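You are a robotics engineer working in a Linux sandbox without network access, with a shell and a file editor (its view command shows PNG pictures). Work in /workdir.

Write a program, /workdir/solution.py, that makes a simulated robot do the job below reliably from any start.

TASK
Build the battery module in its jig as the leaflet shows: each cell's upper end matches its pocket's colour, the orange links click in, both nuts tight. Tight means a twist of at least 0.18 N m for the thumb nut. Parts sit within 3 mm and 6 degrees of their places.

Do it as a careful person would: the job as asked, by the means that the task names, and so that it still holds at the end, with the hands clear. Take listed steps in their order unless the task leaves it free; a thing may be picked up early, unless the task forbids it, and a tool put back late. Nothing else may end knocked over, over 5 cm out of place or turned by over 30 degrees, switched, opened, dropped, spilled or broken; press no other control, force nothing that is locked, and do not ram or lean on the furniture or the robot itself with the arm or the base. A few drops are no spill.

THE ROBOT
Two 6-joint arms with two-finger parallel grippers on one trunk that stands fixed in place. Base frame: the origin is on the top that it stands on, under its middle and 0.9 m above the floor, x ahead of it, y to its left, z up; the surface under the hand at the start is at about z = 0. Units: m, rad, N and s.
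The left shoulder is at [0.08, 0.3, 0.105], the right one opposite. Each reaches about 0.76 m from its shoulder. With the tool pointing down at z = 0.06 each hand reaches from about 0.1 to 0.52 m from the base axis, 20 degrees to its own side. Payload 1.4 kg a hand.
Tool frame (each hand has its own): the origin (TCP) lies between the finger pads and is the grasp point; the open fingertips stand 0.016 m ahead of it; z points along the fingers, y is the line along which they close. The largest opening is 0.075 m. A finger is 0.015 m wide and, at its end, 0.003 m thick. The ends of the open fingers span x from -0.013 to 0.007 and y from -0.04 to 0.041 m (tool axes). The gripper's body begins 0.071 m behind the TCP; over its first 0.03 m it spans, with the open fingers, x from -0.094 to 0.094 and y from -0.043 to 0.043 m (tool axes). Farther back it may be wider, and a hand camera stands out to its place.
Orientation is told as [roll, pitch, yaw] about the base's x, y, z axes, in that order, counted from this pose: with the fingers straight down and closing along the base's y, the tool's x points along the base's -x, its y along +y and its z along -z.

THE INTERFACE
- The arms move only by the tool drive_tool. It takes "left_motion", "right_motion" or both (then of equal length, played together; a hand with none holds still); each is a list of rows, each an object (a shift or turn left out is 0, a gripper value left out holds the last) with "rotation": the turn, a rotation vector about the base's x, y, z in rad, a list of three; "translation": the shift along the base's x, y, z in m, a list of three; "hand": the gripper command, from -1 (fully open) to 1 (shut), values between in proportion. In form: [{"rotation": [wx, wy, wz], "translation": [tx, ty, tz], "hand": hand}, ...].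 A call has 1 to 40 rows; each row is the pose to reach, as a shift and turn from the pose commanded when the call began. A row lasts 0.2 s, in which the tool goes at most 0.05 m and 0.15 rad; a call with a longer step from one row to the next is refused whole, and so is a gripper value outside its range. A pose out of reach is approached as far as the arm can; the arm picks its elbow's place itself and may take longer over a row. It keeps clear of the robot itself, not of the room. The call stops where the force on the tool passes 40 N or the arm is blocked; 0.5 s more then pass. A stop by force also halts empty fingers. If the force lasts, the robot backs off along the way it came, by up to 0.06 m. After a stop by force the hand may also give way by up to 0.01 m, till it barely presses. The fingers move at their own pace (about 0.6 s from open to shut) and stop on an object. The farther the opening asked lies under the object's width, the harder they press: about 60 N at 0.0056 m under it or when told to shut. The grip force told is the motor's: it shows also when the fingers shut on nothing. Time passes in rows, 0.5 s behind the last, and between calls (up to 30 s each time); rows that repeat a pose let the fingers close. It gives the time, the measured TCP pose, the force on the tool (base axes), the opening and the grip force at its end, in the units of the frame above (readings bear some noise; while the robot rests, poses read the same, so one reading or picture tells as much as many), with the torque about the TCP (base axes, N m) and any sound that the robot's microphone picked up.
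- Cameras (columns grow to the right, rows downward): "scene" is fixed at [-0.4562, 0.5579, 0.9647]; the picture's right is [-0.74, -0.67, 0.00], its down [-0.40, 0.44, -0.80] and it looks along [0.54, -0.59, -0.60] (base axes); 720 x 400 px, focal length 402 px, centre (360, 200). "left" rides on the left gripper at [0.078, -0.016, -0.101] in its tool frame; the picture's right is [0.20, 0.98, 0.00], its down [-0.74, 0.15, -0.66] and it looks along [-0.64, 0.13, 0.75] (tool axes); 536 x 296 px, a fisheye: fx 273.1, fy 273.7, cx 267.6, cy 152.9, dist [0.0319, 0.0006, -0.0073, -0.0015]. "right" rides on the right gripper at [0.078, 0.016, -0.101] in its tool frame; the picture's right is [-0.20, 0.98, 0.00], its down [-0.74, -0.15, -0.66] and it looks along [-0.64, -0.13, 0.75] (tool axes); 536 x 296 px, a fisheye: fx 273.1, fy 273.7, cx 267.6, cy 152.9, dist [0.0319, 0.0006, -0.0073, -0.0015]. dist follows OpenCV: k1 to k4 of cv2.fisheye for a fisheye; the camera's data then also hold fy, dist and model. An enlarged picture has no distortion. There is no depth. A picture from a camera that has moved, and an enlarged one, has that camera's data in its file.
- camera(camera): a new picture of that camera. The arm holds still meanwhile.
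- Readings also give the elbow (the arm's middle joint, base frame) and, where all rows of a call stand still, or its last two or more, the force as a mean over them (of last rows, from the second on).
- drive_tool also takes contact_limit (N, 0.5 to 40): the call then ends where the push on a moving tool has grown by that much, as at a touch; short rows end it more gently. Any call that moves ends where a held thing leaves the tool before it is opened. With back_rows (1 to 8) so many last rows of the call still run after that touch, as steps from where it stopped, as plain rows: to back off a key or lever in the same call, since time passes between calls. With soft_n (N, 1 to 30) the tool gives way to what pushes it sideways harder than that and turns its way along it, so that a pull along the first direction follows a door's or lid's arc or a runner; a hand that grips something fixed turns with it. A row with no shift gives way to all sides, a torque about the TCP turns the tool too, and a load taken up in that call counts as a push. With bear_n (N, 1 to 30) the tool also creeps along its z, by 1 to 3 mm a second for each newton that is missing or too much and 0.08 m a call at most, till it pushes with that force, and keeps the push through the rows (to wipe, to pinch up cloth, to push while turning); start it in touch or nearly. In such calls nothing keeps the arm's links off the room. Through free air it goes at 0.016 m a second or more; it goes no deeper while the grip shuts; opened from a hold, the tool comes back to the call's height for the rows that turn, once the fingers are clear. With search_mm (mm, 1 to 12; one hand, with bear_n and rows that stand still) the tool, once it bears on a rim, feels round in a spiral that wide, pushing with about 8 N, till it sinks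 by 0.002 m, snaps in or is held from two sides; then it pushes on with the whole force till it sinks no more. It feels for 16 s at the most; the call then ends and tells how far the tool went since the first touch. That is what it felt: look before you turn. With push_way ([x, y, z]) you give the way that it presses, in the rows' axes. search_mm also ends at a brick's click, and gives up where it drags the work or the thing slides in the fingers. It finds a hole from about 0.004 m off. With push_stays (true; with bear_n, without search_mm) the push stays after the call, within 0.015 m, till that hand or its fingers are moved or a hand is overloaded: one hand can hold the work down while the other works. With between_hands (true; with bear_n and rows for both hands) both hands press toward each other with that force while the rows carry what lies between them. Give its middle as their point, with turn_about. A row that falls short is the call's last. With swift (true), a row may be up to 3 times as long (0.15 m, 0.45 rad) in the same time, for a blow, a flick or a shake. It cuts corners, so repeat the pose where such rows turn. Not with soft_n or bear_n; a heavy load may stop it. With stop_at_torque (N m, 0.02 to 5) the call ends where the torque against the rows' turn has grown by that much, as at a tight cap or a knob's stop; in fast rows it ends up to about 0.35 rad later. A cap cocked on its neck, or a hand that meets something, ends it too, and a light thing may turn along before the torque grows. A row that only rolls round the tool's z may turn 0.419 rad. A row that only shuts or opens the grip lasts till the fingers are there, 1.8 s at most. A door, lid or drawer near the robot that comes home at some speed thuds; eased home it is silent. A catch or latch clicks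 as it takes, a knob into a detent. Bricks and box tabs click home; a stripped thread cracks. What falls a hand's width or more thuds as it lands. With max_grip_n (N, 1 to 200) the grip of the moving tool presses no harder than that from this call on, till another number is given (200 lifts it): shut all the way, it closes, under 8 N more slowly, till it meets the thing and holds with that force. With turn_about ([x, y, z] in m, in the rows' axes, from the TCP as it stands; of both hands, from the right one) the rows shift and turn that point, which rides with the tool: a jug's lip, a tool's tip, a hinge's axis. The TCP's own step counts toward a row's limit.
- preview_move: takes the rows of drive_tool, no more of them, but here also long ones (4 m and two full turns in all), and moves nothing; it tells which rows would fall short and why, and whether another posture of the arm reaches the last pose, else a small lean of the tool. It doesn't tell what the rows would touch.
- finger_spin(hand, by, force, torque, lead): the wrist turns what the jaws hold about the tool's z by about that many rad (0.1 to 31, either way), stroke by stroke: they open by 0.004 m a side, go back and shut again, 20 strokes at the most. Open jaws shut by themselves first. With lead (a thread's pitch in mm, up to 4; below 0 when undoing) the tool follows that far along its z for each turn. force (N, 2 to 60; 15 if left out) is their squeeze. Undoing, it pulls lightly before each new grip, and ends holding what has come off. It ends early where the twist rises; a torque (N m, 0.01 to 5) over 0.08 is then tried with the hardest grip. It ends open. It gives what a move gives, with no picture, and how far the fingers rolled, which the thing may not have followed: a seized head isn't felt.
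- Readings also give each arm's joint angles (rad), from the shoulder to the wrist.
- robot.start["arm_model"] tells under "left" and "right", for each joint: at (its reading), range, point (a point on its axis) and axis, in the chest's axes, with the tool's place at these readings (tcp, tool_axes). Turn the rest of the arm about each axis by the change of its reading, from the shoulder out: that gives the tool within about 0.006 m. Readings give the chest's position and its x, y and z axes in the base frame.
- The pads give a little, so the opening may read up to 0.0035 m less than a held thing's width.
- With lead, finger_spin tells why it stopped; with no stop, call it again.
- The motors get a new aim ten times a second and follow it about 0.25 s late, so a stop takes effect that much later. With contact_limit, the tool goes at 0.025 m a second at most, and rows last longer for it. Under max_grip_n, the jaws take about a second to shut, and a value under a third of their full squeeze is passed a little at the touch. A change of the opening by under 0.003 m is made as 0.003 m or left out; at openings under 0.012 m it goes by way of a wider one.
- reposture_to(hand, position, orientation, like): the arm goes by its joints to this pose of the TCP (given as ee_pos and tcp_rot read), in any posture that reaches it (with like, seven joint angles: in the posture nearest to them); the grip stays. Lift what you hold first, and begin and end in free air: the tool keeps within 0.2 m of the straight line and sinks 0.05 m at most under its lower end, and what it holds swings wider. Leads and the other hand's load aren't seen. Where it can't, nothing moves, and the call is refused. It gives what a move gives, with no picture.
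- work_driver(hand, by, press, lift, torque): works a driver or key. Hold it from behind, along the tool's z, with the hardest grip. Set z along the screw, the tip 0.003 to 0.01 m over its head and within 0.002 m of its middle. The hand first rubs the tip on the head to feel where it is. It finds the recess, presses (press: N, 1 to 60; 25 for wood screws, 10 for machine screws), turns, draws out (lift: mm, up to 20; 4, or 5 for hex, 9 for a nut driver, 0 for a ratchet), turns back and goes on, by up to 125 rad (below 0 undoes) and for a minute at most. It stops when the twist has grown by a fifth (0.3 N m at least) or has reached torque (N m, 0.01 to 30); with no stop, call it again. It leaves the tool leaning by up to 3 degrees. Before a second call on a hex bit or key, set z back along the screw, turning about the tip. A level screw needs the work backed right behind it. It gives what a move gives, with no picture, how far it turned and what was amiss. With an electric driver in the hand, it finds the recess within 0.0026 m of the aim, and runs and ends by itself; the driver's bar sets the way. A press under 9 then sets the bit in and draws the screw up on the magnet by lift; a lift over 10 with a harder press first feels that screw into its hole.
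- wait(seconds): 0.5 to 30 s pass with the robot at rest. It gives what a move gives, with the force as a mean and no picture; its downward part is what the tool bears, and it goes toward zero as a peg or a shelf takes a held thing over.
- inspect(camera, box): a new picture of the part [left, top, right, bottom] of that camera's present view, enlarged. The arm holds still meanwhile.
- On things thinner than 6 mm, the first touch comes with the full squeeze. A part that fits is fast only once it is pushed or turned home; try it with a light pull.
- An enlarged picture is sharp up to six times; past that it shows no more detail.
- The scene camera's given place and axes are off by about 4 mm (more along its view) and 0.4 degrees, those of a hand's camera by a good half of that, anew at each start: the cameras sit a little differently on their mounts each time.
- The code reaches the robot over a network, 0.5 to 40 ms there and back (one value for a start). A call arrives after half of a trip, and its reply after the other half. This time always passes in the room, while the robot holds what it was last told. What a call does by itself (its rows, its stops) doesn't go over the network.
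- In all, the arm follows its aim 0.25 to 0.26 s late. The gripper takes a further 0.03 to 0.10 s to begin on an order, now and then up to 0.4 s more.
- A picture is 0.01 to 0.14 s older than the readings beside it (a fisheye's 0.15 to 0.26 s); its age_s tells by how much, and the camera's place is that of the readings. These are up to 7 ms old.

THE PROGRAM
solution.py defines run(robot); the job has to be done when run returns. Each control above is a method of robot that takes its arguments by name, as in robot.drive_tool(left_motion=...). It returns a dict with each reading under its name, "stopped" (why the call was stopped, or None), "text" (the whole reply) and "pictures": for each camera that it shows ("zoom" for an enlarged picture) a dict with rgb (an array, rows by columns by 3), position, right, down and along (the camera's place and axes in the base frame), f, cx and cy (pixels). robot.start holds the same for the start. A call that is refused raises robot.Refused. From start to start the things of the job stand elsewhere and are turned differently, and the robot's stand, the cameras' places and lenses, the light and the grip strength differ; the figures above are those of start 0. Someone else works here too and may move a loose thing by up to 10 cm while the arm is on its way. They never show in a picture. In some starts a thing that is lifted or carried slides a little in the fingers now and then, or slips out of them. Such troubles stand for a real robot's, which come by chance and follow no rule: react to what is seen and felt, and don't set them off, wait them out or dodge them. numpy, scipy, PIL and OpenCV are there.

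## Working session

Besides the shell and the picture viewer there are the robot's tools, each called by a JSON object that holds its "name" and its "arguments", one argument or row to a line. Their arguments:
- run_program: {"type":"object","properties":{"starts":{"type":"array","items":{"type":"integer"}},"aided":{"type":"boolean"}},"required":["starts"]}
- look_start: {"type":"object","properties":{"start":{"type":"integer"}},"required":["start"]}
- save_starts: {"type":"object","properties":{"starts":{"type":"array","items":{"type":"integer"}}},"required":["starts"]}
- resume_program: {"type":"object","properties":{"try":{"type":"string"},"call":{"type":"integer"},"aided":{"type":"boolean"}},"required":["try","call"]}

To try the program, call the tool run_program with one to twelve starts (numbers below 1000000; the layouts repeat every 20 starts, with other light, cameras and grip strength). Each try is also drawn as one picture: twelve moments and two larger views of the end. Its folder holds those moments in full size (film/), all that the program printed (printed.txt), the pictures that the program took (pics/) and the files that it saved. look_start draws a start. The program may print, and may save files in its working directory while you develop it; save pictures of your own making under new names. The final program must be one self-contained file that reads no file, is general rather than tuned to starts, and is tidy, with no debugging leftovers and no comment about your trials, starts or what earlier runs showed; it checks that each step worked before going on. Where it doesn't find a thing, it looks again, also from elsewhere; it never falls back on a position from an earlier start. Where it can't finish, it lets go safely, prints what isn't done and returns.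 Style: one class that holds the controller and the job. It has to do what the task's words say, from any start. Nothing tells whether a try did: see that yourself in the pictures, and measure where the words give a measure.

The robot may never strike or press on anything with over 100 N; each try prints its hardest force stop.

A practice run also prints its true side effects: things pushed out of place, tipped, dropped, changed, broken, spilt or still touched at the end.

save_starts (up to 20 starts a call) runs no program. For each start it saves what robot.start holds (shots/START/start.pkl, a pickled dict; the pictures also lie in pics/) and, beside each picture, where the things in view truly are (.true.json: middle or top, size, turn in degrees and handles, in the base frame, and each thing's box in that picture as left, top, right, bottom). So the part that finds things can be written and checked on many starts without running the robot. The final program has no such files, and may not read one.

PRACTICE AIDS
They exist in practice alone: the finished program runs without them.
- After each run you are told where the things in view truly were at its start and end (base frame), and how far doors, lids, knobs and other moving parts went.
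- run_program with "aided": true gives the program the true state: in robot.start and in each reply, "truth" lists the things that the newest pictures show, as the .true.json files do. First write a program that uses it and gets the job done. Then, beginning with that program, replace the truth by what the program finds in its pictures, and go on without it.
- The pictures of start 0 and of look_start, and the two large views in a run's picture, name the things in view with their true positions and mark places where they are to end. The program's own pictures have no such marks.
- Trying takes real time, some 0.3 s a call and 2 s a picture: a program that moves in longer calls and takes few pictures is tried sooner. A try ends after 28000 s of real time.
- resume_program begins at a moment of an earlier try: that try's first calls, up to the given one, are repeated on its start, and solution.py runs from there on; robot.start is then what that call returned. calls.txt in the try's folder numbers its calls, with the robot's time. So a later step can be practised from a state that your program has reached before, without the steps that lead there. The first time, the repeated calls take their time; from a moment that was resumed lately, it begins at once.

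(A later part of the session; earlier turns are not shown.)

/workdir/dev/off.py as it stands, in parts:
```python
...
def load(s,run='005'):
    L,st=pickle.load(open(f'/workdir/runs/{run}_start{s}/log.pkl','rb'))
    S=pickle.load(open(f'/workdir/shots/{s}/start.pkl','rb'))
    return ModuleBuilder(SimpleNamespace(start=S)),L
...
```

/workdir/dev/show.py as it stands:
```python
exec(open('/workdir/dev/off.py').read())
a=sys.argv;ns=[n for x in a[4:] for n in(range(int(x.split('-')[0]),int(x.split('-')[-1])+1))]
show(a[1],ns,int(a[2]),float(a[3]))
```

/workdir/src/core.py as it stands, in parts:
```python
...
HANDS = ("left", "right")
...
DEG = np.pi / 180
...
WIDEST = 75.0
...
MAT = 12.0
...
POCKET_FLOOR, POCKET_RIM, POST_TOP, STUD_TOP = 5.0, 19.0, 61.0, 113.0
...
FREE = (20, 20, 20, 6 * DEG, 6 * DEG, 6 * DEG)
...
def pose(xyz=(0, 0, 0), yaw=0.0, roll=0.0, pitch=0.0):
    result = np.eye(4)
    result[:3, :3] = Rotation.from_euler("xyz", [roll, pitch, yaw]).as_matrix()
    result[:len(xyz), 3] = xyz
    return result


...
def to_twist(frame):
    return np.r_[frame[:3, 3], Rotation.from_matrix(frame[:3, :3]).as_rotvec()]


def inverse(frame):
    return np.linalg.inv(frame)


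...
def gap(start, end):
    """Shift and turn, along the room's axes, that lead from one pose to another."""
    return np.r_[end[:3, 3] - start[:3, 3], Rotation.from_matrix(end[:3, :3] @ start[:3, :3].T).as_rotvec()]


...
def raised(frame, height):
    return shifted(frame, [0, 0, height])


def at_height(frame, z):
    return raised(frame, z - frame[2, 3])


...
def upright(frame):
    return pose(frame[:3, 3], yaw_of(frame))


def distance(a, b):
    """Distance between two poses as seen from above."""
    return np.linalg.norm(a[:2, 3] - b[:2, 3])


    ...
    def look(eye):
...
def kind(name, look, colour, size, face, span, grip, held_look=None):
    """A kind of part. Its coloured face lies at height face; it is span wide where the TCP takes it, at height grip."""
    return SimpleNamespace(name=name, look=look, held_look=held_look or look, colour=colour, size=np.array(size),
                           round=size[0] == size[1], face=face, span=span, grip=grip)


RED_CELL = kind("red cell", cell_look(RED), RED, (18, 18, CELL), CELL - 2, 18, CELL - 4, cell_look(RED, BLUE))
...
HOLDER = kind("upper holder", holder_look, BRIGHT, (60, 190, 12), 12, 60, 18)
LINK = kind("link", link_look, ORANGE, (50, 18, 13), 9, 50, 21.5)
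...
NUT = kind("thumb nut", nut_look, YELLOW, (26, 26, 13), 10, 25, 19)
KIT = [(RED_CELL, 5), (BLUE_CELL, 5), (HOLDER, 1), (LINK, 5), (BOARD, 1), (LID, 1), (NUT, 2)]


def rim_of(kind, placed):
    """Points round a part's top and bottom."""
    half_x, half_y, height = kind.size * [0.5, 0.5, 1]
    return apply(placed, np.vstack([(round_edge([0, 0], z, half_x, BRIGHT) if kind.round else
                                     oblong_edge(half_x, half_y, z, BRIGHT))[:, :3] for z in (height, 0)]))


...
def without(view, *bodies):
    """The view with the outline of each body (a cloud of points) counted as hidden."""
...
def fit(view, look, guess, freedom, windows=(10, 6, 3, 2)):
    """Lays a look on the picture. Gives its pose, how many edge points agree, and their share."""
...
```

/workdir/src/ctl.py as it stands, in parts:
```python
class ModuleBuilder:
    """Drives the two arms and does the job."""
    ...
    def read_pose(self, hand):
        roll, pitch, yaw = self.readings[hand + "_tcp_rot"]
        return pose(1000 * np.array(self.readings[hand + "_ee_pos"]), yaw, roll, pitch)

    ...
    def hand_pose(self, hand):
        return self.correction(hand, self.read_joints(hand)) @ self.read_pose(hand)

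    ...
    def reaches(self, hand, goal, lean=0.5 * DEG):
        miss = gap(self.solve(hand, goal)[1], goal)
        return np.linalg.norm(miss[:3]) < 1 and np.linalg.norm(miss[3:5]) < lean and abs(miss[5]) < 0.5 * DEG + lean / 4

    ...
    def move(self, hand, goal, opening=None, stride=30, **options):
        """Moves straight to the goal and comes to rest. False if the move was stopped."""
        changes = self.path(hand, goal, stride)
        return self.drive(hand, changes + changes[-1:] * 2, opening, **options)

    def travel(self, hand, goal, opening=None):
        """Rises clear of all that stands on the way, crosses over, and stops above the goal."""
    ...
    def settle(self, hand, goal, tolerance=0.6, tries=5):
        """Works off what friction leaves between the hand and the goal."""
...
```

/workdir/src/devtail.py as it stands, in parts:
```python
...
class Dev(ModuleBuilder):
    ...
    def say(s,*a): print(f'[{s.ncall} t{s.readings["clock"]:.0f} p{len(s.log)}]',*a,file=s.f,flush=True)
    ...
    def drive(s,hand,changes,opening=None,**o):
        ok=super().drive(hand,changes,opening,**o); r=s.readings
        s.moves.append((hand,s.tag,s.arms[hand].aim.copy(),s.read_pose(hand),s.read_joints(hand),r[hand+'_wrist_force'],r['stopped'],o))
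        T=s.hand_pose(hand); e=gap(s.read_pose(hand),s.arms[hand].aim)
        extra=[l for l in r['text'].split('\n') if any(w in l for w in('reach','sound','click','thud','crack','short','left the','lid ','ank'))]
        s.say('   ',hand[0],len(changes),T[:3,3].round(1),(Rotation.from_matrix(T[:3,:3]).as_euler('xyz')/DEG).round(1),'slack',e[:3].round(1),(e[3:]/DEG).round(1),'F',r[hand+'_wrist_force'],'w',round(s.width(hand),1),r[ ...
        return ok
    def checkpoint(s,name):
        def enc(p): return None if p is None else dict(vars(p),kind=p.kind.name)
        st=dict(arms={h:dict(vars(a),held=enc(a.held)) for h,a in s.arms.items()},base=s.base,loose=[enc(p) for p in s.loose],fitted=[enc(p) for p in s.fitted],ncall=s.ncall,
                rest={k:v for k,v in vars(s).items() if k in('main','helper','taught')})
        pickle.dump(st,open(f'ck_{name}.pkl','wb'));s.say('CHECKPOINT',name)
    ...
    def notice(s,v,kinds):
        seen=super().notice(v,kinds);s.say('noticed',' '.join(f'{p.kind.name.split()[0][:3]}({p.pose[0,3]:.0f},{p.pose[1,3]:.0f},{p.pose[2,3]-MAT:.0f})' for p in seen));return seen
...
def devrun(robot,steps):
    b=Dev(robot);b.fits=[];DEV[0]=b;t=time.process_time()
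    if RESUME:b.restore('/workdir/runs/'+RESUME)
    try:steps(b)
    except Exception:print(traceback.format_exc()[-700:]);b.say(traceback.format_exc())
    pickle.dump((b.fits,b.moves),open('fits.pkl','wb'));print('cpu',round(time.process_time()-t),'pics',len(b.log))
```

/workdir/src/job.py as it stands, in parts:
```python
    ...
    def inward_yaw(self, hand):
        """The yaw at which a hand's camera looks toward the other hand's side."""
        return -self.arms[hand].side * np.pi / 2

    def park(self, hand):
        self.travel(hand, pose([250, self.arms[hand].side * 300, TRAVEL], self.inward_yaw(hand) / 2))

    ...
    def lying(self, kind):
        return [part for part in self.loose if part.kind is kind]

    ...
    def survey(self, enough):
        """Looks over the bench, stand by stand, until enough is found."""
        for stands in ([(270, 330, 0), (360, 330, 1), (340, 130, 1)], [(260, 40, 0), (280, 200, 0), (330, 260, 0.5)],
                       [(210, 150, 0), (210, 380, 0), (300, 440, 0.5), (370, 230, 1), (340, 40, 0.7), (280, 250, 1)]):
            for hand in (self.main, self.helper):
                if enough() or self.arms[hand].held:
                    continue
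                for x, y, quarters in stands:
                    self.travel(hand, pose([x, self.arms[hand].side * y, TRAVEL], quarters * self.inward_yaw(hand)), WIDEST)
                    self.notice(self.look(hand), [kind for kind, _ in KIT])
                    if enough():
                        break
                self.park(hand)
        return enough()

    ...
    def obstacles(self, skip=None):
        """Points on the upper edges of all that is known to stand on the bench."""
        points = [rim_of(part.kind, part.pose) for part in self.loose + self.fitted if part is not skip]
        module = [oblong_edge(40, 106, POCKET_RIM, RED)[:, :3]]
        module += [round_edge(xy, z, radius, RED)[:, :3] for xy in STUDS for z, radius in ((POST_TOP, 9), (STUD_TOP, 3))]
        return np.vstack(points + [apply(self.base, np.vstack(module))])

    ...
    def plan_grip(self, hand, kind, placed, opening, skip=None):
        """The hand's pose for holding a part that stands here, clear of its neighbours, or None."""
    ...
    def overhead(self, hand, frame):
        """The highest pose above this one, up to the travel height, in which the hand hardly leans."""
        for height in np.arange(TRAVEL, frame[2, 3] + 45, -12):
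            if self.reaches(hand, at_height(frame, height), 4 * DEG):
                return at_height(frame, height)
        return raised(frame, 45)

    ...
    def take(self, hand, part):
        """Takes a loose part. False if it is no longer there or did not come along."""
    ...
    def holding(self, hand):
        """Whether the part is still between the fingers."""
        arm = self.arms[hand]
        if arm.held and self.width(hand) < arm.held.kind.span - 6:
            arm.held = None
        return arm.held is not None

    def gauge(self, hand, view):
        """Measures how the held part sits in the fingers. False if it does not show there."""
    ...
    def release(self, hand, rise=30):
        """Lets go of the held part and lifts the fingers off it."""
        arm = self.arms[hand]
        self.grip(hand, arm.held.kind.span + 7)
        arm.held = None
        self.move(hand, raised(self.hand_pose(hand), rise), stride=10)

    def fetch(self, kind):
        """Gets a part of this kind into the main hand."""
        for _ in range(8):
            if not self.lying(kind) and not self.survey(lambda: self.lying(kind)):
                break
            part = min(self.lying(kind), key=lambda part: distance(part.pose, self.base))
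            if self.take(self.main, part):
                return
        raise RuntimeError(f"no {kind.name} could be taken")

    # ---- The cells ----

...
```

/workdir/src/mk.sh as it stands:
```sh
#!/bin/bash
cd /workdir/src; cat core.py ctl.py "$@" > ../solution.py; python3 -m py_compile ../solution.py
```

```bash
cd /workdir; cut -c1-250 runs/009_start2/dev.txt | grep -v "fit gauge [0-9]* 0\.[0-4]"; python3 dev/show.py 009_start2 3 0.8 0 3 5 6 7 8 9 10
```

```text
[314 t396 p0]     l 4 [254.4 186.6 154.8] [ -0.6  -0.6 -89.7] slack [ 1.9 -1.7  1.1] [ 0. -0.  0.] F [-0.4, 0.6, -1.1] w 25.1 0.0   
[315 t397 p0]     l 5 [239.7 129.3 154.4] [ -0.2  -0.3 -89.8] slack [ 2.5 -1.1  1.4] [ 0.3 -0.2 -0. ] F [-1.4, 0.7, -1.0] w 75.0 0.0   
[316 t398 p0]     l 2 [243.1 127.4 148.3] [  0.2   0.2 -90. ] slack [ 1.6 -0.3  0.3] [0.1 0.1 0.1] F [-0.3, 0.9, -0.5] w 75.0 0.0   
[317 t399 p0]     l 2 [242.7 127.8 146.9] [  0.1   0.2 -89.9] slack [1.1 0.1 0.5] [-0.2  0.2  0.2] F [0.7, -0.9, 0.4] w 75.0 0.1   
[318 t400 p0]     l 2 [242.4 127.8 146.6] [ -0.2   0.1 -89.9] slack [0.7 0.5 0.9] [-0.3 -0.   0.3] F [-0.3, -0.5, -0.4] w 75.0 0.2   
[319 t401 p0]     l 2 [242.4 127.9 147.1] [ -0.   -0.1 -89.6] slack [0.5 0.8 0.9] [-0.1 -0.1  0. ] F [0.7, -1.0, 0.6] w 75.0 0.0   
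[320 t401 p1]   fit refine_base 88 0.85 d [-0.3 -0.6  0.1] [-0.  -0.  -0.1]
[320 t401 p1] TRUTH teach {'name': 'upper cell holder', 'centre': [0.356, 0.127, 0.018], 'size': [0.19, 0.06, 0.012], 'yaw': -90.0, 'tilt': 0, 'foot_top_z': [0.012, 0.024]}
[320 t401 p1] >> take left upper holder
[321 t402 p1]     l 3 [241.8 128.4 168.2] [  0.2  -0.4 -89.6] slack [ 0.6 -0.5 -0.3] [0.3 0.2 0. ] F [-0.2, 1.6, -0.9] w 75.0 0.0   
[322 t404 p1]     l 6 [341.9 128.8 169.7] [  0.3  -0.1 -89.7] slack [-0.2  0.7 -1.8] [ 0.2  0.3 -0.1] F [-0.5, 0.3, 0.1] w 75.0 0.0   
[323 t405 p1]     l 3 [341.9 128.8 169.7] [  0.3  -0.1 -89.7] slack [-0.2  0.7 -1.8] [ 0.2  0.3 -0.1] F [-1.0, 0.5, -0.2] w 75.0 0.1   
[324 t405 p2] noticed upp(341,129,-0)
[325 t408 p2]     l 11 [341.7 129.5  50. ] [  0.1  -0.  -89.8] slack [-0.2 -0.9 -2.7] [ 0.   0.1 -0. ] F [0.8, 0.2, 0.5] w 75.0 0.1   
[326 t409 p2]     l 2 [341.2 128.6  47.7] [  0.    0.1 -89.9] slack [ 0.1 -0.9 -3.2] [-0.1  0.2  0.1] F [-0.2, -0.2, 1.7] w 75.0 0.1   
[327 t409 p3]   fit track 257 0.97 d [-1.3 -1.7 -0. ] [-0.  -0.  -0.2]
[328 t411 p3]     l 4 [341.2 127.7  32.2] [  0.3  -0.  -89.9] slack [-1.  -0.8 -2.5] [ 0.   0.3 -0.1] F [-0.4, 0.9, 0.5] w 75.0 0.1   
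[329 t412 p3]     l 2 [340.3 126.7  30.5] [  0.3  -0.1 -90. ] slack [-1.  -0.6 -3.3] [ 0.2  0.5 -0.1] F [0.0, 0.6, 0.7] w 75.0 0.2   
[330 t412 p4]   fit track 247 0.95 d [-0.5 -0.6 -0.1] [-0.1 -0.  -0.1]
[331 t413 p4]     l 2 [338.4 126.1  27.9] [ -0.6   0.2 -90.2] slack [ 0.4 -0.3 -1.3] [-0. -0.  0.] F [-5.3, 4.7, -1.0] w 75.0 0.0   
[332 t414 p4]     l 2 [340.  125.9  27.8] [ -0.1   0.  -90.2] slack [0.1 0.1 0.4] [-0.1 -0.1  0.1] F [0.6, -0.6, 1.0] w 75.0 0.0   
[333 t415 p4]     l 2 [339.7 126.3  28.2] [ -0.1   0.2 -90.2] slack [0.1 0.  1.9] [-0.2 -0.2  0.1] F [1.3, -0.1, -0.7] w 75.0 0.1   
[334 t416 p4]     l 2 [340.1 127.3  30. ] [ -0.1  -0.  -90. ] slack [-0.3 -1.   0.1] [-0.1 -0.2 -0. ] F [-4.0, 2.2, 0.4] w 59.2 29.5 {'max_grip_n': 30}  
[335 t418 p4]     l 6 [338.6 127.8  55.9] [ -0.5   0.3 -90.1] slack [ 1.5 -0.5  4.3] [-0.3 -0.5  0.1] F [0.3, 0.1, -0.8] w 59.2 29.2   
[335 t418 p4] << take True
[336 t418 p5]   fit gauge 232 0.94 d [-0.   1.2  0.1] [0.  0.2 0.1]
[336 t418 p5] rel [ -0.22  -0.04 -18.22  -0.16  -0.03  90.01]
[337 t420 p5]     l 6 [338.7 128.2 158.3] [ -0.4   0.2 -90.1] slack [-0.1 -0.5  0.6] [0.1 0.1 0.1] F [-0.7, 2.2, -1.7] w 59.2 29.3   
[338 t422 p5]     l 6 [241.4 125.9 157.4] [ -0.4   0.5 -90. ] slack [0.6 1.  1.7] [-0.4 -0.5  0.1] F [0.2, -1.3, -0.8] w 59.2 29.7   
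[339 t423 p5]     l 4 [280.2 126.  149. ] [ -0.2   0.2 -90. ] slack [ 2.8  1.  -0.5] [-0.  -0.3  0.1] F [-1.3, 0.6, -0.9] w 59.2 29.1   
[340 t424 p5]     l 2 [282.7 126.7 147.7] [  0.1   0.1 -90. ] slack [3.  1.1 0.1] [-0.  -0.3  0.2] F [-0.5, -0.7, -0.5] w 59.2 29.4   
[341 t425 p5]     l 2 [283.2 126.3 147.9] [  0.2  -0.  -90. ] slack [2.7 1.7 0.5] [ 0.1 -0.1  0.4] F [3.0, -2.9, 0.9] w 59.2 29.2   
[342 t426 p5]     l 2 [283.8 128.4 148.1] [  0.1   0.3 -89.8] slack [1.8 0.2 0.8] [-0.  -0.1  0.3] F [-0.4, 0.4, -1.3] w 59.2 29.1   
[343 t427 p5]     l 2 [284.  126.9 149. ] [  0.    0.2 -89.8] slack [0.7 0.2 0.2] [-0.1 -0.2  0.2] F [-1.9, 1.6, -1.5] w 59.2 29.2   
[344 t428 p5]     l 2 [283.  126.8 148. ] [ -0.1   0.3 -89.8] slack [0.6 0.3 0.6] [-0.2 -0.3  0.1] F [-0.1, -0.7, -1.2] w 59.2 28.7   
[345 t428 p6]   fit gauge 217 0.88 d [ 0.  -0.1 -0.1] [-0. -0. -0.]
[345 t428 p6] TRUTH 41 {'name': 'upper cell holder', 'centre': [0.298, 0.127, 0.136], 'size': [0.19, 0.06, 0.012], 'yaw': -90.0, 'tilt': 0, 'foot_top_z': [0.129, 0.142]}
[346 t429 p6]     l 6 [189.5 126.4 147.8] [ -0.1   0.2 -89.7] slack [0.4 0.4 0.7] [-0.1 -0.2 -0.1] F [1.6, -1.3, 0.0] w 59.2 28.6   
[347 t430 p6]     l 2 [189.6 126.5 147.8] [ -0.1   0.2 -89.7] slack [0.8 0.7 1.4] [-0.1 -0.4 -0.3] F [-0.3, 0.7, -1.7] w 59.2 29.2   
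[348 t431 p6]     l 2 [190.  126.6 148.2] [  0.2   0.3 -90. ] slack [0.7 0.9 1.6] [-0.3 -0.3 -0.2] F [0.5, -1.3, -1.4] w 59.2 29.0   
[349 t431 p7]   fit gauge 211 0.86 d [-0.1  0.1  0.1] [ 0.   0.1 -0. ]
[349 t431 p7] TRUTH -52 {'name': 'upper cell holder', 'centre': [0.205, 0.127, 0.135], 'size': [0.19, 0.06, 0.012], 'yaw': -90.0, 'tilt': 0, 'foot_top_z': [0.129, 0.142]}
[350 t433 p7]     l 4 [240.8 128.  146.7] [ -0.    0.3 -89.8] slack [ 1.1 -1.2  1.7] [-0.1 -0.2 -0.1] F [-1.1, 0.5, -1.5] w 59.2 29.1   
[351 t434 p7]     l 2 [242.5 125.9 148.9] [  0.2  -0.  -89.8] slack [ 0.5 -0.2  1.1] [ 0.  -0.2 -0.2] F [-0.7, 1.7, -2.6] w 59.2 29.7   
[352 t435 p7]     l 2 [242.7 126.2 149. ] [  0.3   0.1 -90. ] slack [-0.3  0.3  0.5] [ 0.  -0.1 -0.1] F [-1.5, 1.4, -2.2] w 59.2 29.5   
[353 t436 p7]     l 2 [241.3 126.3 147.5] [  0.1   0.3 -90.1] slack [0.4 0.8 1.4] [-0.1 -0.1  0.2] F [0.6, 0.8, -1.6] w 59.2 29.3   
[354 t437 p7]     l 2 [242.  126.4 148. ] [  0.1   0.1 -89.8] slack [0.3 1.1 1.7] [-0.  -0.2  0.1] F [3.4, -4.4, 1.8] w 59.2 29.2   
[355 t437 p8]   fit gauge 219 0.89 d [ 0. -0. -0.] [ 0.  -0.1  0. ]
[355 t437 p8] TRUTH 0 {'name': 'upper cell holder', 'centre': [0.256, 0.126, 0.135], 'size': [0.19, 0.06, 0.012], 'yaw': -90.0, 'tilt': 0, 'foot_top_z': [0.129, 0.142]}
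[356 t438 p8]     l 2 [241.9 127.1 147.2] [  0.1   0.2 -89.8] slack [0.3 0.8 0.9] [-0.1 -0.2 -0. ] F [-0.2, -1.5, -0.5] w 59.2 29.3   
[357 t438 p8]     l 2 [241.  127.9 145.7] [ -0.    0.3 -89.9] slack [ 1.2 -0.3  1.7] [-0.2 -0.3 -0. ] F [-0.4, 1.1, -1.9] w 59.2 29.1   
[358 t439 p8]     l 2 [241.9 127.1 147. ] [  0.2   0.1 -89.9] slack [ 1.3 -0.6  1. ] [-0.2 -0.2  0. ] F [-1.1, -0.2, -0.8] w 59.2 29.8   
[359 t440 p8]     l 2 [241.8 126.9 146.9] [  0.2   0.1 -90. ] slack [ 1.4 -0.7  0.5] [-0.1 -0.2  0.1] F [-0.8, 0.7, -0.2] w 59.2 28.8   
[360 t441 p8]     l 2 [242.3 126.2 146.8] [  0.2   0.  -90. ] slack [ 1.   0.  -0.1] [-0.  -0.   0.2] F [-0.7, 0.2, -0.1] w 59.2 28.8   
[361 t442 p8]     l 2 [242.3 126.1 146.8] [  0.2   0.  -90. ] slack [ 0.6  0.8 -0.5] [0.1 0.1 0.4] F [-1.2, 0.0, -0.9] w 59.2 28.9   
[362 t443 p8]     l 2 [241.4 126.9 145.9] [ -0.1   0.4 -89.6] slack [1.1 0.6 0.2] [-0.2 -0.1  0. ] F [-1.2, 0.8, -0.7] w 59.2 28.9   
[363 t444 p8]     l 2 [242.  127.1 145.5] [  0.1   0.2 -89.7] slack [1.  0.3 0.9] [-0.3 -0.  -0.1] F [0.0, -0.7, -0.9] w 59.2 29.1   
[365 t444 p10]   fit gauge 219 0.89 d [ 0. -0. -0.] [-0.  0. -0.]
[365 t444 p10] TRUTH final {'name': 'upper cell holder', 'centre': [0.256, 0.127, 0.133], 'size': [0.19, 0.06, 0.012], 'yaw': -90.0, 'tilt': 0, 'foot_top_z': [0.127, 0.14]}
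[365 t444 p10] gap [  -0.06   -0.32 -115.16   -0.28   -0.08   -0.16]
[365 t444 p10] CHECKPOINT above
[366 t446 p10]     l 7 [240.7 127.3 136.4] [ -0.1   0.4 -89.9] slack [ 1.2 -0.5  1.1] [-0.2 -0.2  0. ] F [1.4, -0.3, -0.6] w 59.2 29.2   
[367 t446 p11]   fit gauge 223 0.91 d [ 0. -0. -0.] [ 0. -0.  0.]
[367 t446 p11] TRUTH down {'name': 'upper cell holder', 'centre': [0.256, 0.128, 0.124], 'size': [0.19, 0.06, 0.012], 'yaw': -90.0, 'tilt': 0, 'foot_top_z': [0.117, 0.131]}
[367 t446 p11] gap [   1.25   -0.57 -106.02   -0.46   -0.2     0.02]
```

View /tmp/m.png

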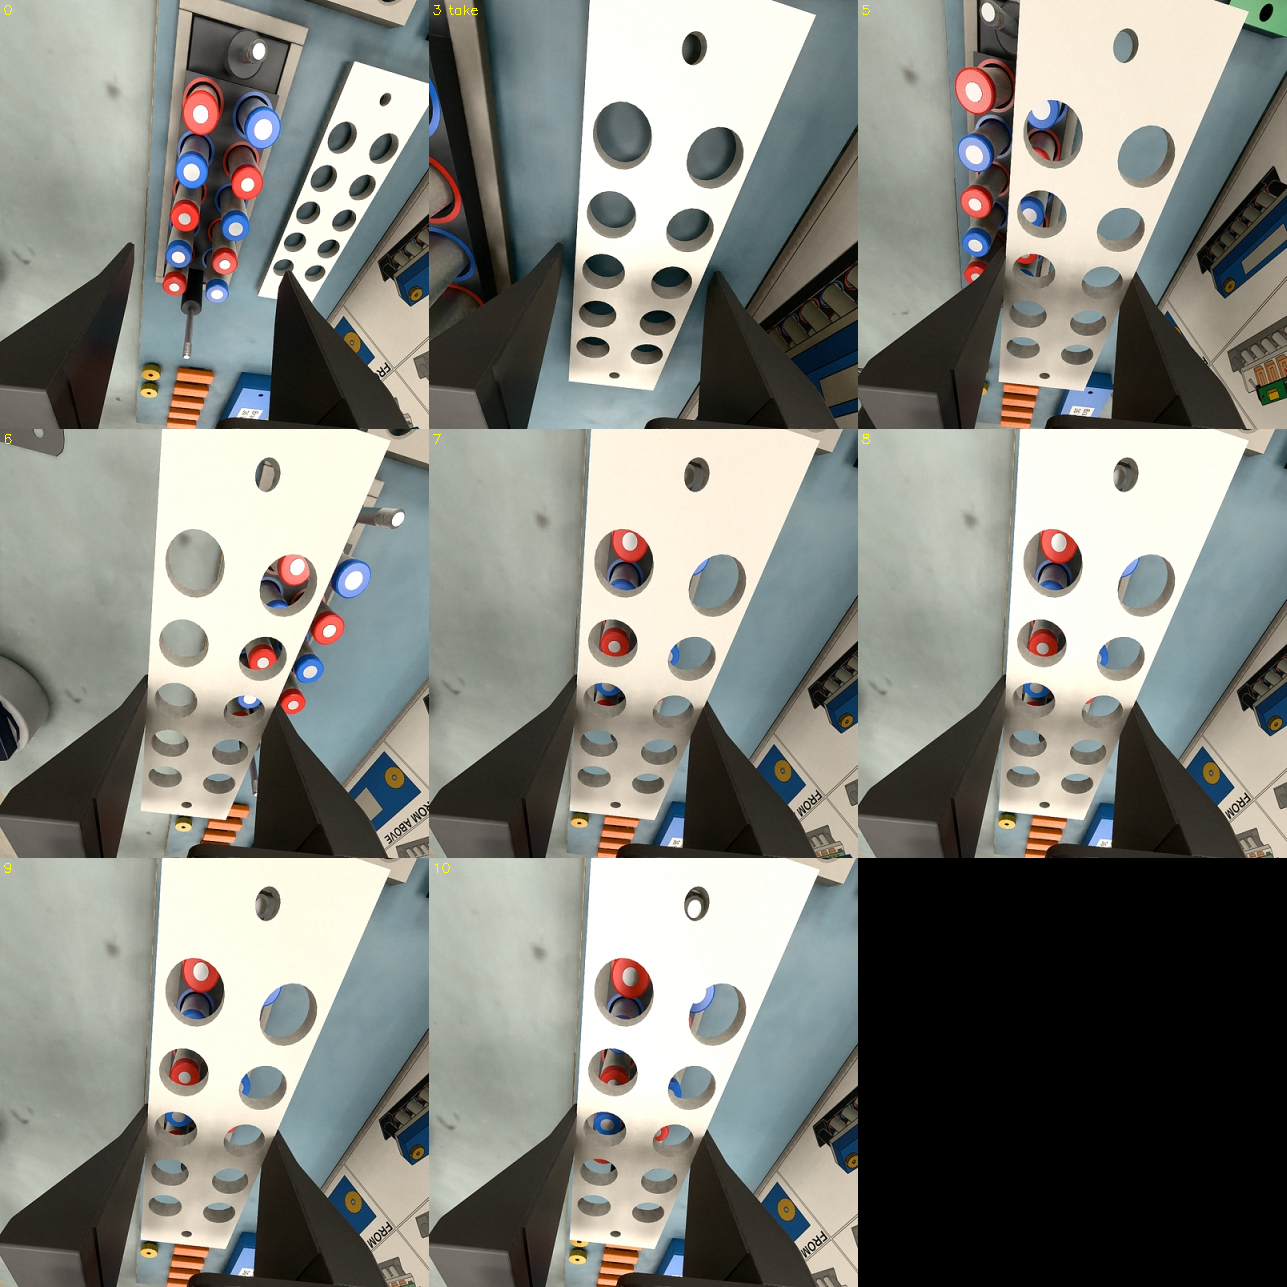

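```bash
cd /workdir; cat > /tmp/a.py <<'EOF'
exec(open('/workdir/dev/off.py').read())
S=pickle.load(open('/workdir/shots/2/start.pkl','rb'));b=ModuleBuilder(SimpleNamespace(start=S))
st=pickle.load(open('/workdir/runs/008_start2/ck_cells.pkl','rb'))
b.arms={h:SimpleNamespace(**a) for h,a in st['arms'].items()}
for y in range(80,-161,-20):
    print(y,' '.join(f"{x}:"+''.join((h[0].upper() if b.reaches(h,pose([x,y,130],s*np.pi/2)) else h[0]) if b.reaches(h,pose([x,y,32],s*np.pi/2)) and b.reaches(h,pose([x,y,70],s*np.pi/2),3*DEG) else '.' for h,s in(('left',-1),('right',1))) for x in range(200,401,25)))
print([k for k in S.keys()])
EOF
python3 /tmp/a.py; tail -5 runs/009_start2/calls.txt
```

```text
80 200:Lr 225:Lr 250:Lr 275:Lr 300:Lr 325:L. 350:L. 375:L. 400:L.
60 200:Lr 225:Lr 250:Lr 275:Lr 300:Lr 325:Lr 350:Lr 375:L. 400:l.
40 200:LR 225:LR 250:Lr 275:Lr 300:Lr 325:Lr 350:Lr 375:lr 400:l.
20 200:LR 225:LR 250:LR 275:LR 300:Lr 325:Lr 350:Lr 375:lr 400:l.
0 200:LR 225:LR 250:LR 275:LR 300:LR 325:Lr 350:lr 375:lr 400:lr
-20 200:LR 225:LR 250:LR 275:LR 300:LR 325:lR 350:lr 375:lr 400:lr
-40 200:LR 225:LR 250:LR 275:lR 300:lR 325:lR 350:lR 375:lr 400:.r
-60 200:LR 225:lR 250:lR 275:lR 300:lR 325:lR 350:lR 375:.R 400:.r
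-80 200:lR 225:lR 250:lR 275:lR 300:lR 325:lR 350:.R 375:.R 400:.r
-100 200:lR 225:lR 250:lR 275:lR 300:.R 325:.R 350:.R 375:.R 400:.R
-120 200:lR 225:lR 250:lR 275:.R 300:.R 325:.R 350:.R 375:.R 400:.R
-140 200:.R 225:.R 250:.R 275:.R 300:.R 325:.R 350:.R 375:.R 400:.R
-160 200:.R 225:.R 250:.R 275:.R 300:.R 325:.R 350:.R 375:.R 400:.R
['stopped', 'text', 'clock', 'left_ee_pos', 'left_tcp_rot', 'left_wrist_force', 'left_wrist_torque', 'left_width', 'left_grasp_force', 'left_joint angles', 'left_elbow', 'right_ee_pos', 'right_tcp_rot', 'right_wrist_force', 'right_wrist_torque', 'right_width', 'right_grasp_force', 'right_joint angles', 'right_elbow', 'chest position', 'chest axes', 'pictures', 'arm_model']
363 444.1 s drive_tool
364 444.1 s inspect
365 444.2 s inspect
366 446.2 s drive_tool
367 446.2 s inspect
```

```bash
cd /workdir/src; python3 - <<'EOF'
s=open('job.py').read()
i=s.index("    def fetch(self, kind):"); j=s.index("    # ---- The cells ----")
s=s[:i]+'''    def free_spot(self, kind):
        """A free place on the mat where both hands can take a part of this kind."""
        points, opening, spots = self.obstacles(), min(WIDEST, kind.span + 14), []
        for x in range(230, 351, 10):
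            for y in range(-100, 21, 10):
                spot = pose([x, self.arms[self.main].side * y, MAT])
                room = (np.abs(points[:, :2] - spot[:2, 3]) - [opening / 2 + 8, kind.size[1] / 2]).max(1).min()
                spots.append((min(room, 20) - np.hypot(x - 275, y + 25) / 20, spot))
        for _, spot in sorted(spots, key=lambda option: -option[0]):
            if all(self.plan_grip(hand, kind, spot, opening) is not None for hand in HANDS):
                return spot
        raise RuntimeError("there is no free place between the hands")

    def set_down(self, hand):
        """Sets the held part down on the mat, where both hands reach it."""
        held = self.arms[hand].held
        for _ in range(3):
            spot = self.free_spot(held.kind)
            goal = spot @ pose(yaw=self.inward_yaw(hand) if held.kind.round else 0) @ inverse(held.relative)
            self.travel(hand, self.overhead(hand, goal))
            self.notice(without(self.look(hand), rim_of(held.kind, self.hand_pose(hand) @ held.relative)), KINDS)
            if distance(spot, self.free_spot(held.kind)) < 1:
                break
        self.move(hand, raised(goal, 25))
        if self.holding(hand):
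            self.gauge(hand, self.look(hand))
            self.move(hand, raised(spot @ pose(yaw=self.inward_yaw(hand) if held.kind.round else 0) @ inverse(held.relative), -3.5), stride=6)
            self.loose.append(SimpleNamespace(kind=held.kind, pose=at_height(upright(self.hand_pose(hand) @ held.relative), MAT)))
            self.release(hand)

    def relay(self, part):
        """The helper brings a part within the main hand's reach."""
        self.park(self.main)
        if self.take(self.helper, part):
            self.set_down(self.helper)
        self.park(self.helper)

    def fetch(self, kind):
        """Gets a part of this kind into the main hand."""
        for _ in range(10):
            if not self.lying(kind) and not self.survey(lambda: self.lying(kind)):
                break
            part = min(self.lying(kind), key=lambda part: distance(part.pose, self.base))
            if self.plan_grip(self.main, kind, part.pose, kind.span, part) is None:
                self.relay(part)
            elif self.take(self.main, part):
                return
        raise RuntimeError(f"no {kind.name} could be taken")

'''+s[j:]
s=s.replace("[kind for kind, _ in KIT])","KINDS)")
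open('job.py','w').write(s)
s=open('core.py').read()
s=s.replace("(NUT, 2)]\n","(NUT, 2)]\nKINDS = [kind for kind, _ in KIT]\n")
open('core.py','w').write(s)
EOF
cat > x3.py <<'EOF'
RESUME='009_start2/ck_above.pkl'
def run(robot):
    def steps(b):
        h=b.main
        def tr(tag,*ws):
            for t in (b.truth or []):
                if any(w in t['name'] for w in ws): b.say('TRUTH',tag,t['name'],t['centre'],t['yaw'],t['tilt'],t['foot_top_z'])
        U=[1,1,1,DEG,DEG,DEG]
        b.loose=[p for p in b.loose if p.kind is not RED_CELL]
        held=b.arms[h].held
        goal=lambda z,x=0:upright(b.base)@pose([x,0,z])@inverse(held.relative)
        b.move(h,goal(STUD_TOP-6),stride=2); v=b.look(h); b.gauge(h,v)
        b.move(h,goal(73),stride=6); b.settle(h,goal(73),1,2)
        b.move(h,goal(58),stride=2); v=b.look(h); b.gauge(h,v); tr('down','holder'); b.say('gap',gap(v.hand@held.relative,b.base)/U)
        b.release(h,50); b.fitted.append(SimpleNamespace(kind=HOLDER,pose=raised(b.base,61)))
        v=b.look(h); tr('released','holder','cell'); r=fit(v,holder_look,raised(b.base,61),FREE)
        b.checkpoint('holder')
        b.fetch(LINK); held=b.arms[h].held
        goal=lambda z,y=0:upright(b.base)@pose([0,y,z])@inverse(held.relative)
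        b.travel(h,goal(80)); b.move(h,goal(80)); b.settle(h,goal(80)); v=b.look(h); b.gauge(h,v); r=fit(without(v,rim_of(LINK,v.hand@held.relative)),holder_look,raised(b.base,61),FREE); tr('link','link')
        b.checkpoint('link')
    devrun(robot,steps)
EOF
./mk.sh job.py devtail.py x3.py
```

```text
(no output)
```

{"name": "resume_program", "arguments": {
  "try": "009_start2",
  "call": 365,
  "aided": true
}}

```text
start 2: the program ran to its end; ended at 514 s after 54 calls; force stops 0; side effects: module link is still touched; picture: runs/010_start2/film.png
truly, at the start (base frame, m): module cell middle [0.284, 0.401, 0.045], turned -90.0 degrees; module cell middle [0.284, 0.329, 0.045], turned -90.0 degrees; module cell middle [0.284, 0.365, 0.045], turned -90.0 degrees; module cell middle [0.284, 0.293, 0.045], turned -90.0 degrees; module cell middle [0.284, 0.257, 0.045], turned -90.0 degrees; module cell middle [0.328, 0.401, 0.045], turned -90.0 degrees; module cell middle [0.328, 0.329, 0.045], turned -90.0 degrees; module cell middle [0.328, 0.365, 0.045], turned -90.0 degrees; module cell middle [0.328, 0.293, 0.045], turned -90.0 degrees; module cell middle [0.328, 0.257, 0.045], turned -90.0 degrees; upper cell holder middle [0.356, 0.127, 0.018], turned -90.0 degrees; protection board middle [0.386, 0.329, 0.023], turned -90.0 degrees; module lid middle [0.382, -0.214, 0.026], turned -90.0 degrees; cell link middle [0.286, -0.132, 0.019], turned -90.0 degrees; cell link middle [0.286, -0.17, 0.019], turned -90.0 degrees; cell link middle [0.286, -0.208, 0.019], turned -90.0 degrees
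truly, at the end (base frame, m): module cell middle [0.272, 0.156, 0.05], turned -73.0 degrees; module cell middle [0.273, 0.072, 0.05], turned -119.0 degrees; module cell middle [0.272, 0.1, 0.05], turned -46.0 degrees; module cell middle [0.24, 0.156, 0.05], turned -92.0 degrees; module cell middle [0.239, 0.072, 0.05], turned -90.0 degrees; module cell middle [0.272, 0.184, 0.05], turned -88.0 degrees; module cell middle [0.24, 0.184, 0.05], turned -91.0 degrees; module cell middle [0.273, 0.128, 0.05], turned -90.0 degrees; module cell middle [0.24, 0.128, 0.05], turned -87.0 degrees; module cell middle [0.239, 0.099, 0.05], turned 0.0 degrees; upper cell holder middle [0.256, 0.128, 0.08], turned -90.0 degrees; protection board middle [0.386, 0.329, 0.023], turned -90.0 degrees; module lid middle [0.382, -0.214, 0.026], turned -90.0 degrees; cell link middle [0.257, 0.126, 0.097], turned -90.0 degrees; cell link middle [0.286, -0.17, 0.019], turned -90.0 degrees; cell link middle [0.286, -0.208, 0.019], turned -90.0 degrees
cpu 2 pics 12
```

```bash
cd /workdir; cut -c1-200 runs/010_start2/dev.txt | grep -v "fit gauge [0-9]* 0\.[0-4]" | sed 's/slack.*F \[/F [/'; python3 dev/show.py 010_start2 4 0.6 1-11
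```

```text
[366 t446 p0]     l 7 [240.6 127.1 137.1] [ -0.2   0.5 -89.8] F [0.7, -1.5, 0.4] w 59.2 29.6   
[367 t446 p1]   fit gauge 220 0.89 d [-0.  0.  0.] [0. 0. 0.]
[368 t448 p1]     l 8 [241.4 126.6 104.4] [  0.1   0.1 -89.8] F [-0.4, 1.1, -0.5] w 59.2 29.1   
[369 t449 p1]     l 2 [241.6 126.7 102.8] [  0.2   0.1 -89.8] F [-0.7, -0.6, -0.4] w 59.2 29.3   
[370 t452 p1]     l 10 [241.1 126.2  92. ] [  0.2   0.1 -89.9] F [0.9, -1.1, 3.2] w 59.2 29.3   
[371 t452 p2]   fit gauge 212 0.86 d [-0. -0. -0.] [-0.2 -0.1  0. ]
[371 t452 p2] TRUTH down upper cell holder [0.256, 0.127, 0.08] -90.0 0 [0.074, 0.086]
[371 t452 p2] gap [  0.86   0.67 -61.62  -0.01   0.09  -0.01]
[372 t453 p2]     l 2 [239.9 127.8  89.4] [ -0.    0.2 -89.9] F [0.4, -0.4, 0.2] w 67.2 0.1   
[373 t455 p2]     l 8 [238.9 127.2 138.9] [ -0.    0.3 -90. ] F [0.1, -0.7, -1.1] w 67.2 0.0   
[374 t455 p3] TRUTH released module cell [0.272, 0.155, 0.05] -73.0 0 [0.017, 0.082]
[374 t455 p3] TRUTH released module cell [0.273, 0.071, 0.05] -119.0 180 [0.017, 0.082]
[374 t455 p3] TRUTH released module cell [0.272, 0.099, 0.05] -46.0 0 [0.017, 0.082]
[374 t455 p3] TRUTH released module cell [0.24, 0.155, 0.05] -92.0 180 [0.017, 0.082]
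[374 t455 p3] TRUTH released module cell [0.239, 0.071, 0.05] -90.0 0 [0.017, 0.082]
[374 t455 p3] TRUTH released module cell [0.272, 0.183, 0.05] -88.0 180 [0.017, 0.082]
[374 t455 p3] TRUTH released module cell [0.24, 0.183, 0.05] -91.0 0 [0.017, 0.082]
[374 t455 p3] TRUTH released module cell [0.273, 0.127, 0.05] -90.0 180 [0.017, 0.082]
[374 t455 p3] TRUTH released module cell [0.24, 0.127, 0.05] -87.0 0 [0.017, 0.082]
[374 t455 p3] TRUTH released module cell [0.239, 0.098, 0.05] 0.0 180 [0.017, 0.082]
[374 t455 p3] TRUTH released upper cell holder [0.256, 0.127, 0.08] -90.0 0 [0.074, 0.086]
[374 t455 p3] TRUTH released cell link [0.286, -0.132, 0.019] -90.0 0 [0.012, 0.025]
[374 t455 p3] TRUTH released cell link [0.286, -0.17, 0.019] -90.0 0 [0.012, 0.025]
[374 t455 p3] TRUTH released cell link [0.286, -0.208, 0.019] -90.0 0 [0.012, 0.025]
[374 t455 p3]   fit steps 250 0.92 d [-1.  -0.6  0.9] [ 0.   0.1 -0.1]
[374 t455 p3] CHECKPOINT holder
[374 t455 p3] >> relay link
[375 t457 p3]     l 4 [237.8 127.9 169.4] [  0.1   0.1 -89.9] F [0.4, 0.5, 0.0] w 67.2 0.1   
[376 t459 p3]     l 9 [250.3 301.6 167.9] [  0.2   0.  -45.3] F [1.7, 0.3, 0.8] w 67.2 0.0   
[376 t459 p3] >> take right link
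[377 t461 p3]     r 9 [ 271.2 -133.6  168.1] [-0.2 -0.2 89.5] F [0.0, -1.0, -0.3] w 75.0 0.0   
[378 t462 p3]     r 3 [ 271.2 -133.6  168.1] [-0.2 -0.2 89.5] F [-1.0, -1.1, -1.6] w 75.0 0.0   
[379 t462 p4] noticed lin(272,-171,1) lin(272,-133,0) thu(209,-136,-0) thu(209,-184,-0)
[380 t466 p4]     r 11 [ 272.3 -133.    50.5] [-0.1 -0.2 89.8] F [0.4, -0.2, 0.9] w 64.0 0.0   
[381 t466 p4]     r 2 [ 271.6 -133.1   48.5] [ 0.2  0.1 90.1] F [-0.9, -0.1, 0.5] w 64.0 0.1   
[382 t466 p5]   fit track 62 0.78 d [-0.7 -0.1  1.3] [-0.  -0.  -0.5]
[383 t468 p5]     r 3 [ 271.8 -133.3   34.9] [ 0.2  0.2 89.7] F [1.0, 0.3, 0.8] w 64.0 0.0   
[384 t468 p6]   fit track 64 0.8 d [ 0.3 -0.3 -0.1] [-0.  -0.  -0.1]
[385 t469 p6]     r 2 [ 271.6 -133.1   34.8] [ 0.2  0.2 89.8] F [-0.9, -1.0, 0.1] w 51.1 28.0 {'max_grip_n': 30}  
[386 t471 p6]     r 6 [ 270.9 -133.4   63.3] [ 0.4  0.4 89.9] F [2.4, 0.6, -0.3] w 51.1 27.7   
[386 t471 p6] << take True
[386 t471 p6] >> set_down right
[387 t473 p6]     r 6 [ 270.7 -134.4  166.1] [ 0.2  0.1 89.9] F [-2.0, -1.5, -2.7] w 51.1 28.2   
[388 t475 p6]     r 6 [271.7 -29.1 167.7] [-1.2 -1.8 90.4] F [-0.1, -0.9, -0.8] w 51.1 28.1   
[389 t475 p7] noticed 
[390 t477 p7]     r 6 [270.3 -28.3  75.4] [-0.4 -1.4 90.5] F [2.0, 0.0, 8.5] w 51.1 27.9   
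[391 t477 p8]   fit gauge 51 0.85 d [ 0.2  1.2 -2.1] [-2.1 -0.1  0.2]
[392 t480 p8]     r 13 [270.3 -23.2  66.9] [ 0.2 -6.4 90.7] F [0.4, -3.5, 17.6] w 51.1 28.3   
[393 t481 p8]     r 2 [273.7 -22.1  66.3] [-0.7 -7.3 90.7] F [-0.3, -5.1, 16.2] w 57.2 0.0   
[394 t483 p8]     r 9 [274.4 -21.8  94.7] [-0.5 -7.1 90.7] F [-0.7, 0.3, -0.4] w 57.1 0.0   
[394 t483 p8] << set_down 
[395 t485 p8]     r 5 [273.1 -24.  168.6] [-0.7 -7.5 90.8] F [-1.0, -1.6, -1.3] w 57.1 0.1   
[396 t488 p8]     r 12 [ 252.2 -299.4  169.6] [ 0.  -0.1 45.3] F [1.8, 0.1, 0.5] w 57.1 0.0   
[396 t488 p8] << relay 
[396 t488 p8] >> take left link
[397 t491 p8]     l 13 [274.9 -25.4 157.3] [  2.6  -4.3 -89.5] F [-0.6, -1.4, 0.0] w 75.0 0.0   
[398 t492 p8]     l 3 [274.9 -25.3 157.2] [  2.6  -4.3 -89.6] F [-1.1, 0.0, -0.1] w 75.0 0.1   
[399 t492 p9] noticed lin(272,-19,1)
[400 t495 p9]     l 10 [270.7 -20.9  52.1] [ -0.   -0.4 -72.3] F [-0.5, -0.2, 0.6] w 65.1 0.1   
[401 t496 p9]     l 2 [272.6 -18.4  48.6] [ -0.1  -0.1 -71.9] F [-0.9, 0.6, 0.7] w 65.1 0.2   
[402 t496 p10]   fit track 59 0.74 d [2.  0.6 1. ] [ 0.  -0.   0.2]
[403 t497 p10]     l 4 [273.1 -18.6  39.4] [ -0.   -0.1 -71.9] F [-0.3, -0.6, 1.4] w 65.1 0.1   
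[404 t498 p10]     l 2 [273.9 -18.8  33.8] [  0.   -0.1 -71.8] F [-0.7, -0.3, 0.2] w 65.1 0.0   
[405 t499 p10]     l 2 [273.7 -18.4  33.9] [ -0.1   0.  -71.8] F [0.0, 0.7, 0.1] w 65.1 0.0   
[406 t499 p11]   fit track 54 0.68 d [-1.   0.8  1.4] [ 0.  -0.   0.2]
[407 t500 p11]     l 2 [273.7 -19.4  36.3] [  0.   -0.  -71.9] F [0.8, -0.2, 0.5] w 65.1 0.0   
[408 t501 p11]     l 2 [273.6 -17.6  35.3] [ -0.1   0.2 -71.8] F [1.1, -2.8, 0.6] w 65.1 0.0   
[409 t502 p11]     l 2 [273.1 -17.4  35.6] [ -0.1   0.3 -71.8] F [-1.1, 0.4, -0.5] w 65.1 0.2   
[410 t504 p11]     l 2 [273.2 -17.4  36.3] [ -0.1   0.2 -71.8] F [0.0, -0.3, 1.2] w 51.2 25.2 {'max_grip_n': 30}  
[411 t505 p11]     l 6 [272.2 -16.9  63.3] [ -0.2   0.5 -71.8] F [-0.6, 0.4, -0.7] w 51.2 25.4   
[411 t505 p11] << take True
[412 t507 p11]     l 6 [276.1 -24.9 158.4] [  1.5  -5.8 -71.9] F [0.1, 0.1, -2.0] w 51.2 25.6   
[413 t509 p11]     l 8 [241.  128.3 163.1] [ -0.5   0.3 -90. ] F [1.1, -3.0, 0.3] w 51.2 25.7   
[414 t511 p11]     l 4 [241.7 126.3 114.6] [ -0.3  -0.  -90. ] F [0.4, -1.6, 0.1] w 51.2 25.4   
[415 t512 p11]     l 2 [241.3 127.8 112.2] [ -0.1   0.5 -90. ] F [0.3, -0.6, 0.1] w 51.2 25.9   
[416 t512 p11]     l 2 [241.6 128.1 112.3] [ -0.1   0.4 -89.9] F [0.4, -0.1, -0.5] w 51.2 25.3   
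[417 t514 p11]     l 2 [242.  128.4 112.7] [ -0.5   0.1 -89.9] F [-0.5, -0.5, -1.0] w 51.2 25.4   
[418 t514 p11]     l 2 [242.5 127.4 113.5] [ -0.2  -0.  -90. ] F [1.0, -2.3, 0.5] w 51.2 25.4   
[419 t514 p12]   fit gauge 46 0.77 d [ 0.1 -1.6 -2.4] [ 1.  -0.7  0.4]
[419 t514 p12]   fit steps 192 0.91 d [-0.8  0.2  0.9] [-0.  -0.  -0.1]
[419 t514 p12] TRUTH link cell link [0.257, 0.126, 0.097] -90.0 1 [0.09, 0.104]
[419 t514 p12] TRUTH link cell link [0.286, -0.17, 0.019] -90.0 0 [0.012, 0.025]
[419 t514 p12] TRUTH link cell link [0.286, -0.208, 0.019] -90.0 0 [0.012, 0.025]
[419 t514 p12] CHECKPOINT link
```

View /tmp/m.png

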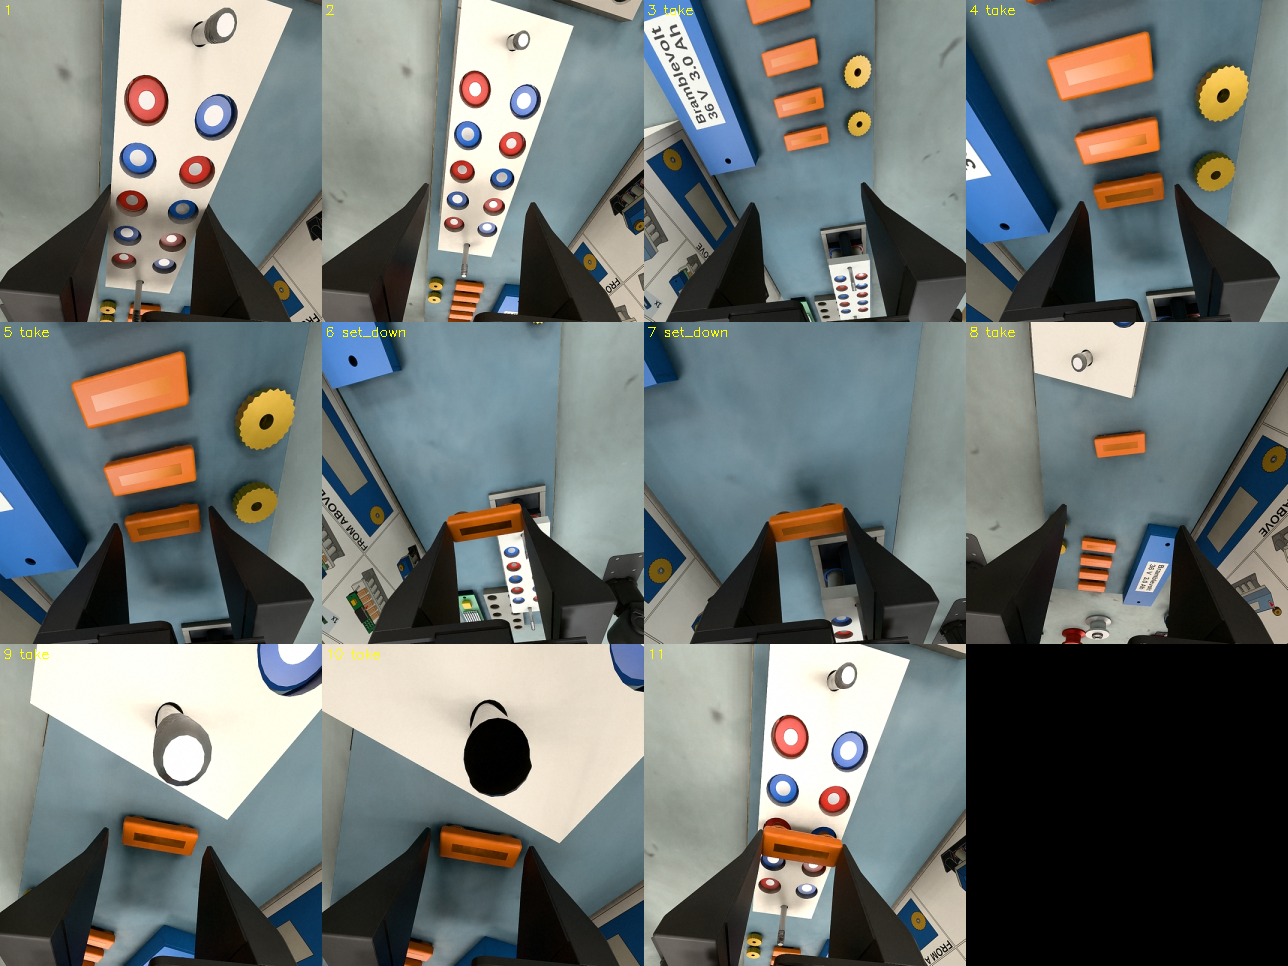

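```bash
cd /workdir/src; cat >> devtail.py <<'EOF'
U=np.array([1,1,1,DEG,DEG,DEG])
def tr(b,tag,*ws):
    for t in (b.truth or []):
        if any(w in t['name'] for w in ws) and 0.03<t['centre'][1]<.22 and t['centre'][0]<.31: b.say('TRUTH',tag,t['name'],t['centre'],t['yaw'],t['tilt'],t['foot_top_z'])
EOF
cat > x3.py <<'EOF'
RESUME='010_start2/ck_link.pkl'
def run(robot):
    def steps(b):
        h=b.main;held=b.arms[h].held
        v=b.look(h); r=fit(without(v,rim_of(LINK,v.hand@held.relative)),holder_look,raised(b.base,62),FREE); b.base=raised(r.pose,-62)
        goal=lambda z,y=0:upright(b.base)@pose([0,y,z])@inverse(held.relative)
        def see(tag):
            v=b.look(h); b.gauge(h,v); tr(b,tag,'link'); b.say('gap',gap(b.base,v.hand@held.relative)/U, 'rel',to_twist(held.relative)/U)
        b.move(h,goal(77)); b.settle(h,goal(77)); see('77')
        b.move(h,goal(67),stride=2); b.say(b.readings['text']); b.say(list(b.readings)); see('down')
        for n in (8,16,24,30):
            b.drive(h,[np.zeros(6)]*8,bear_n=n); b.say(b.readings['text']); b.arms[h].aim=b.read_pose(h); see(n)
        b.release(h,40); v=b.look(h); tr(b,'rel','link')
        b.checkpoint('link1')
    devrun(robot,steps)
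EOF
./mk.sh job.py devtail.py x3.py
```

```text
(no output)
```

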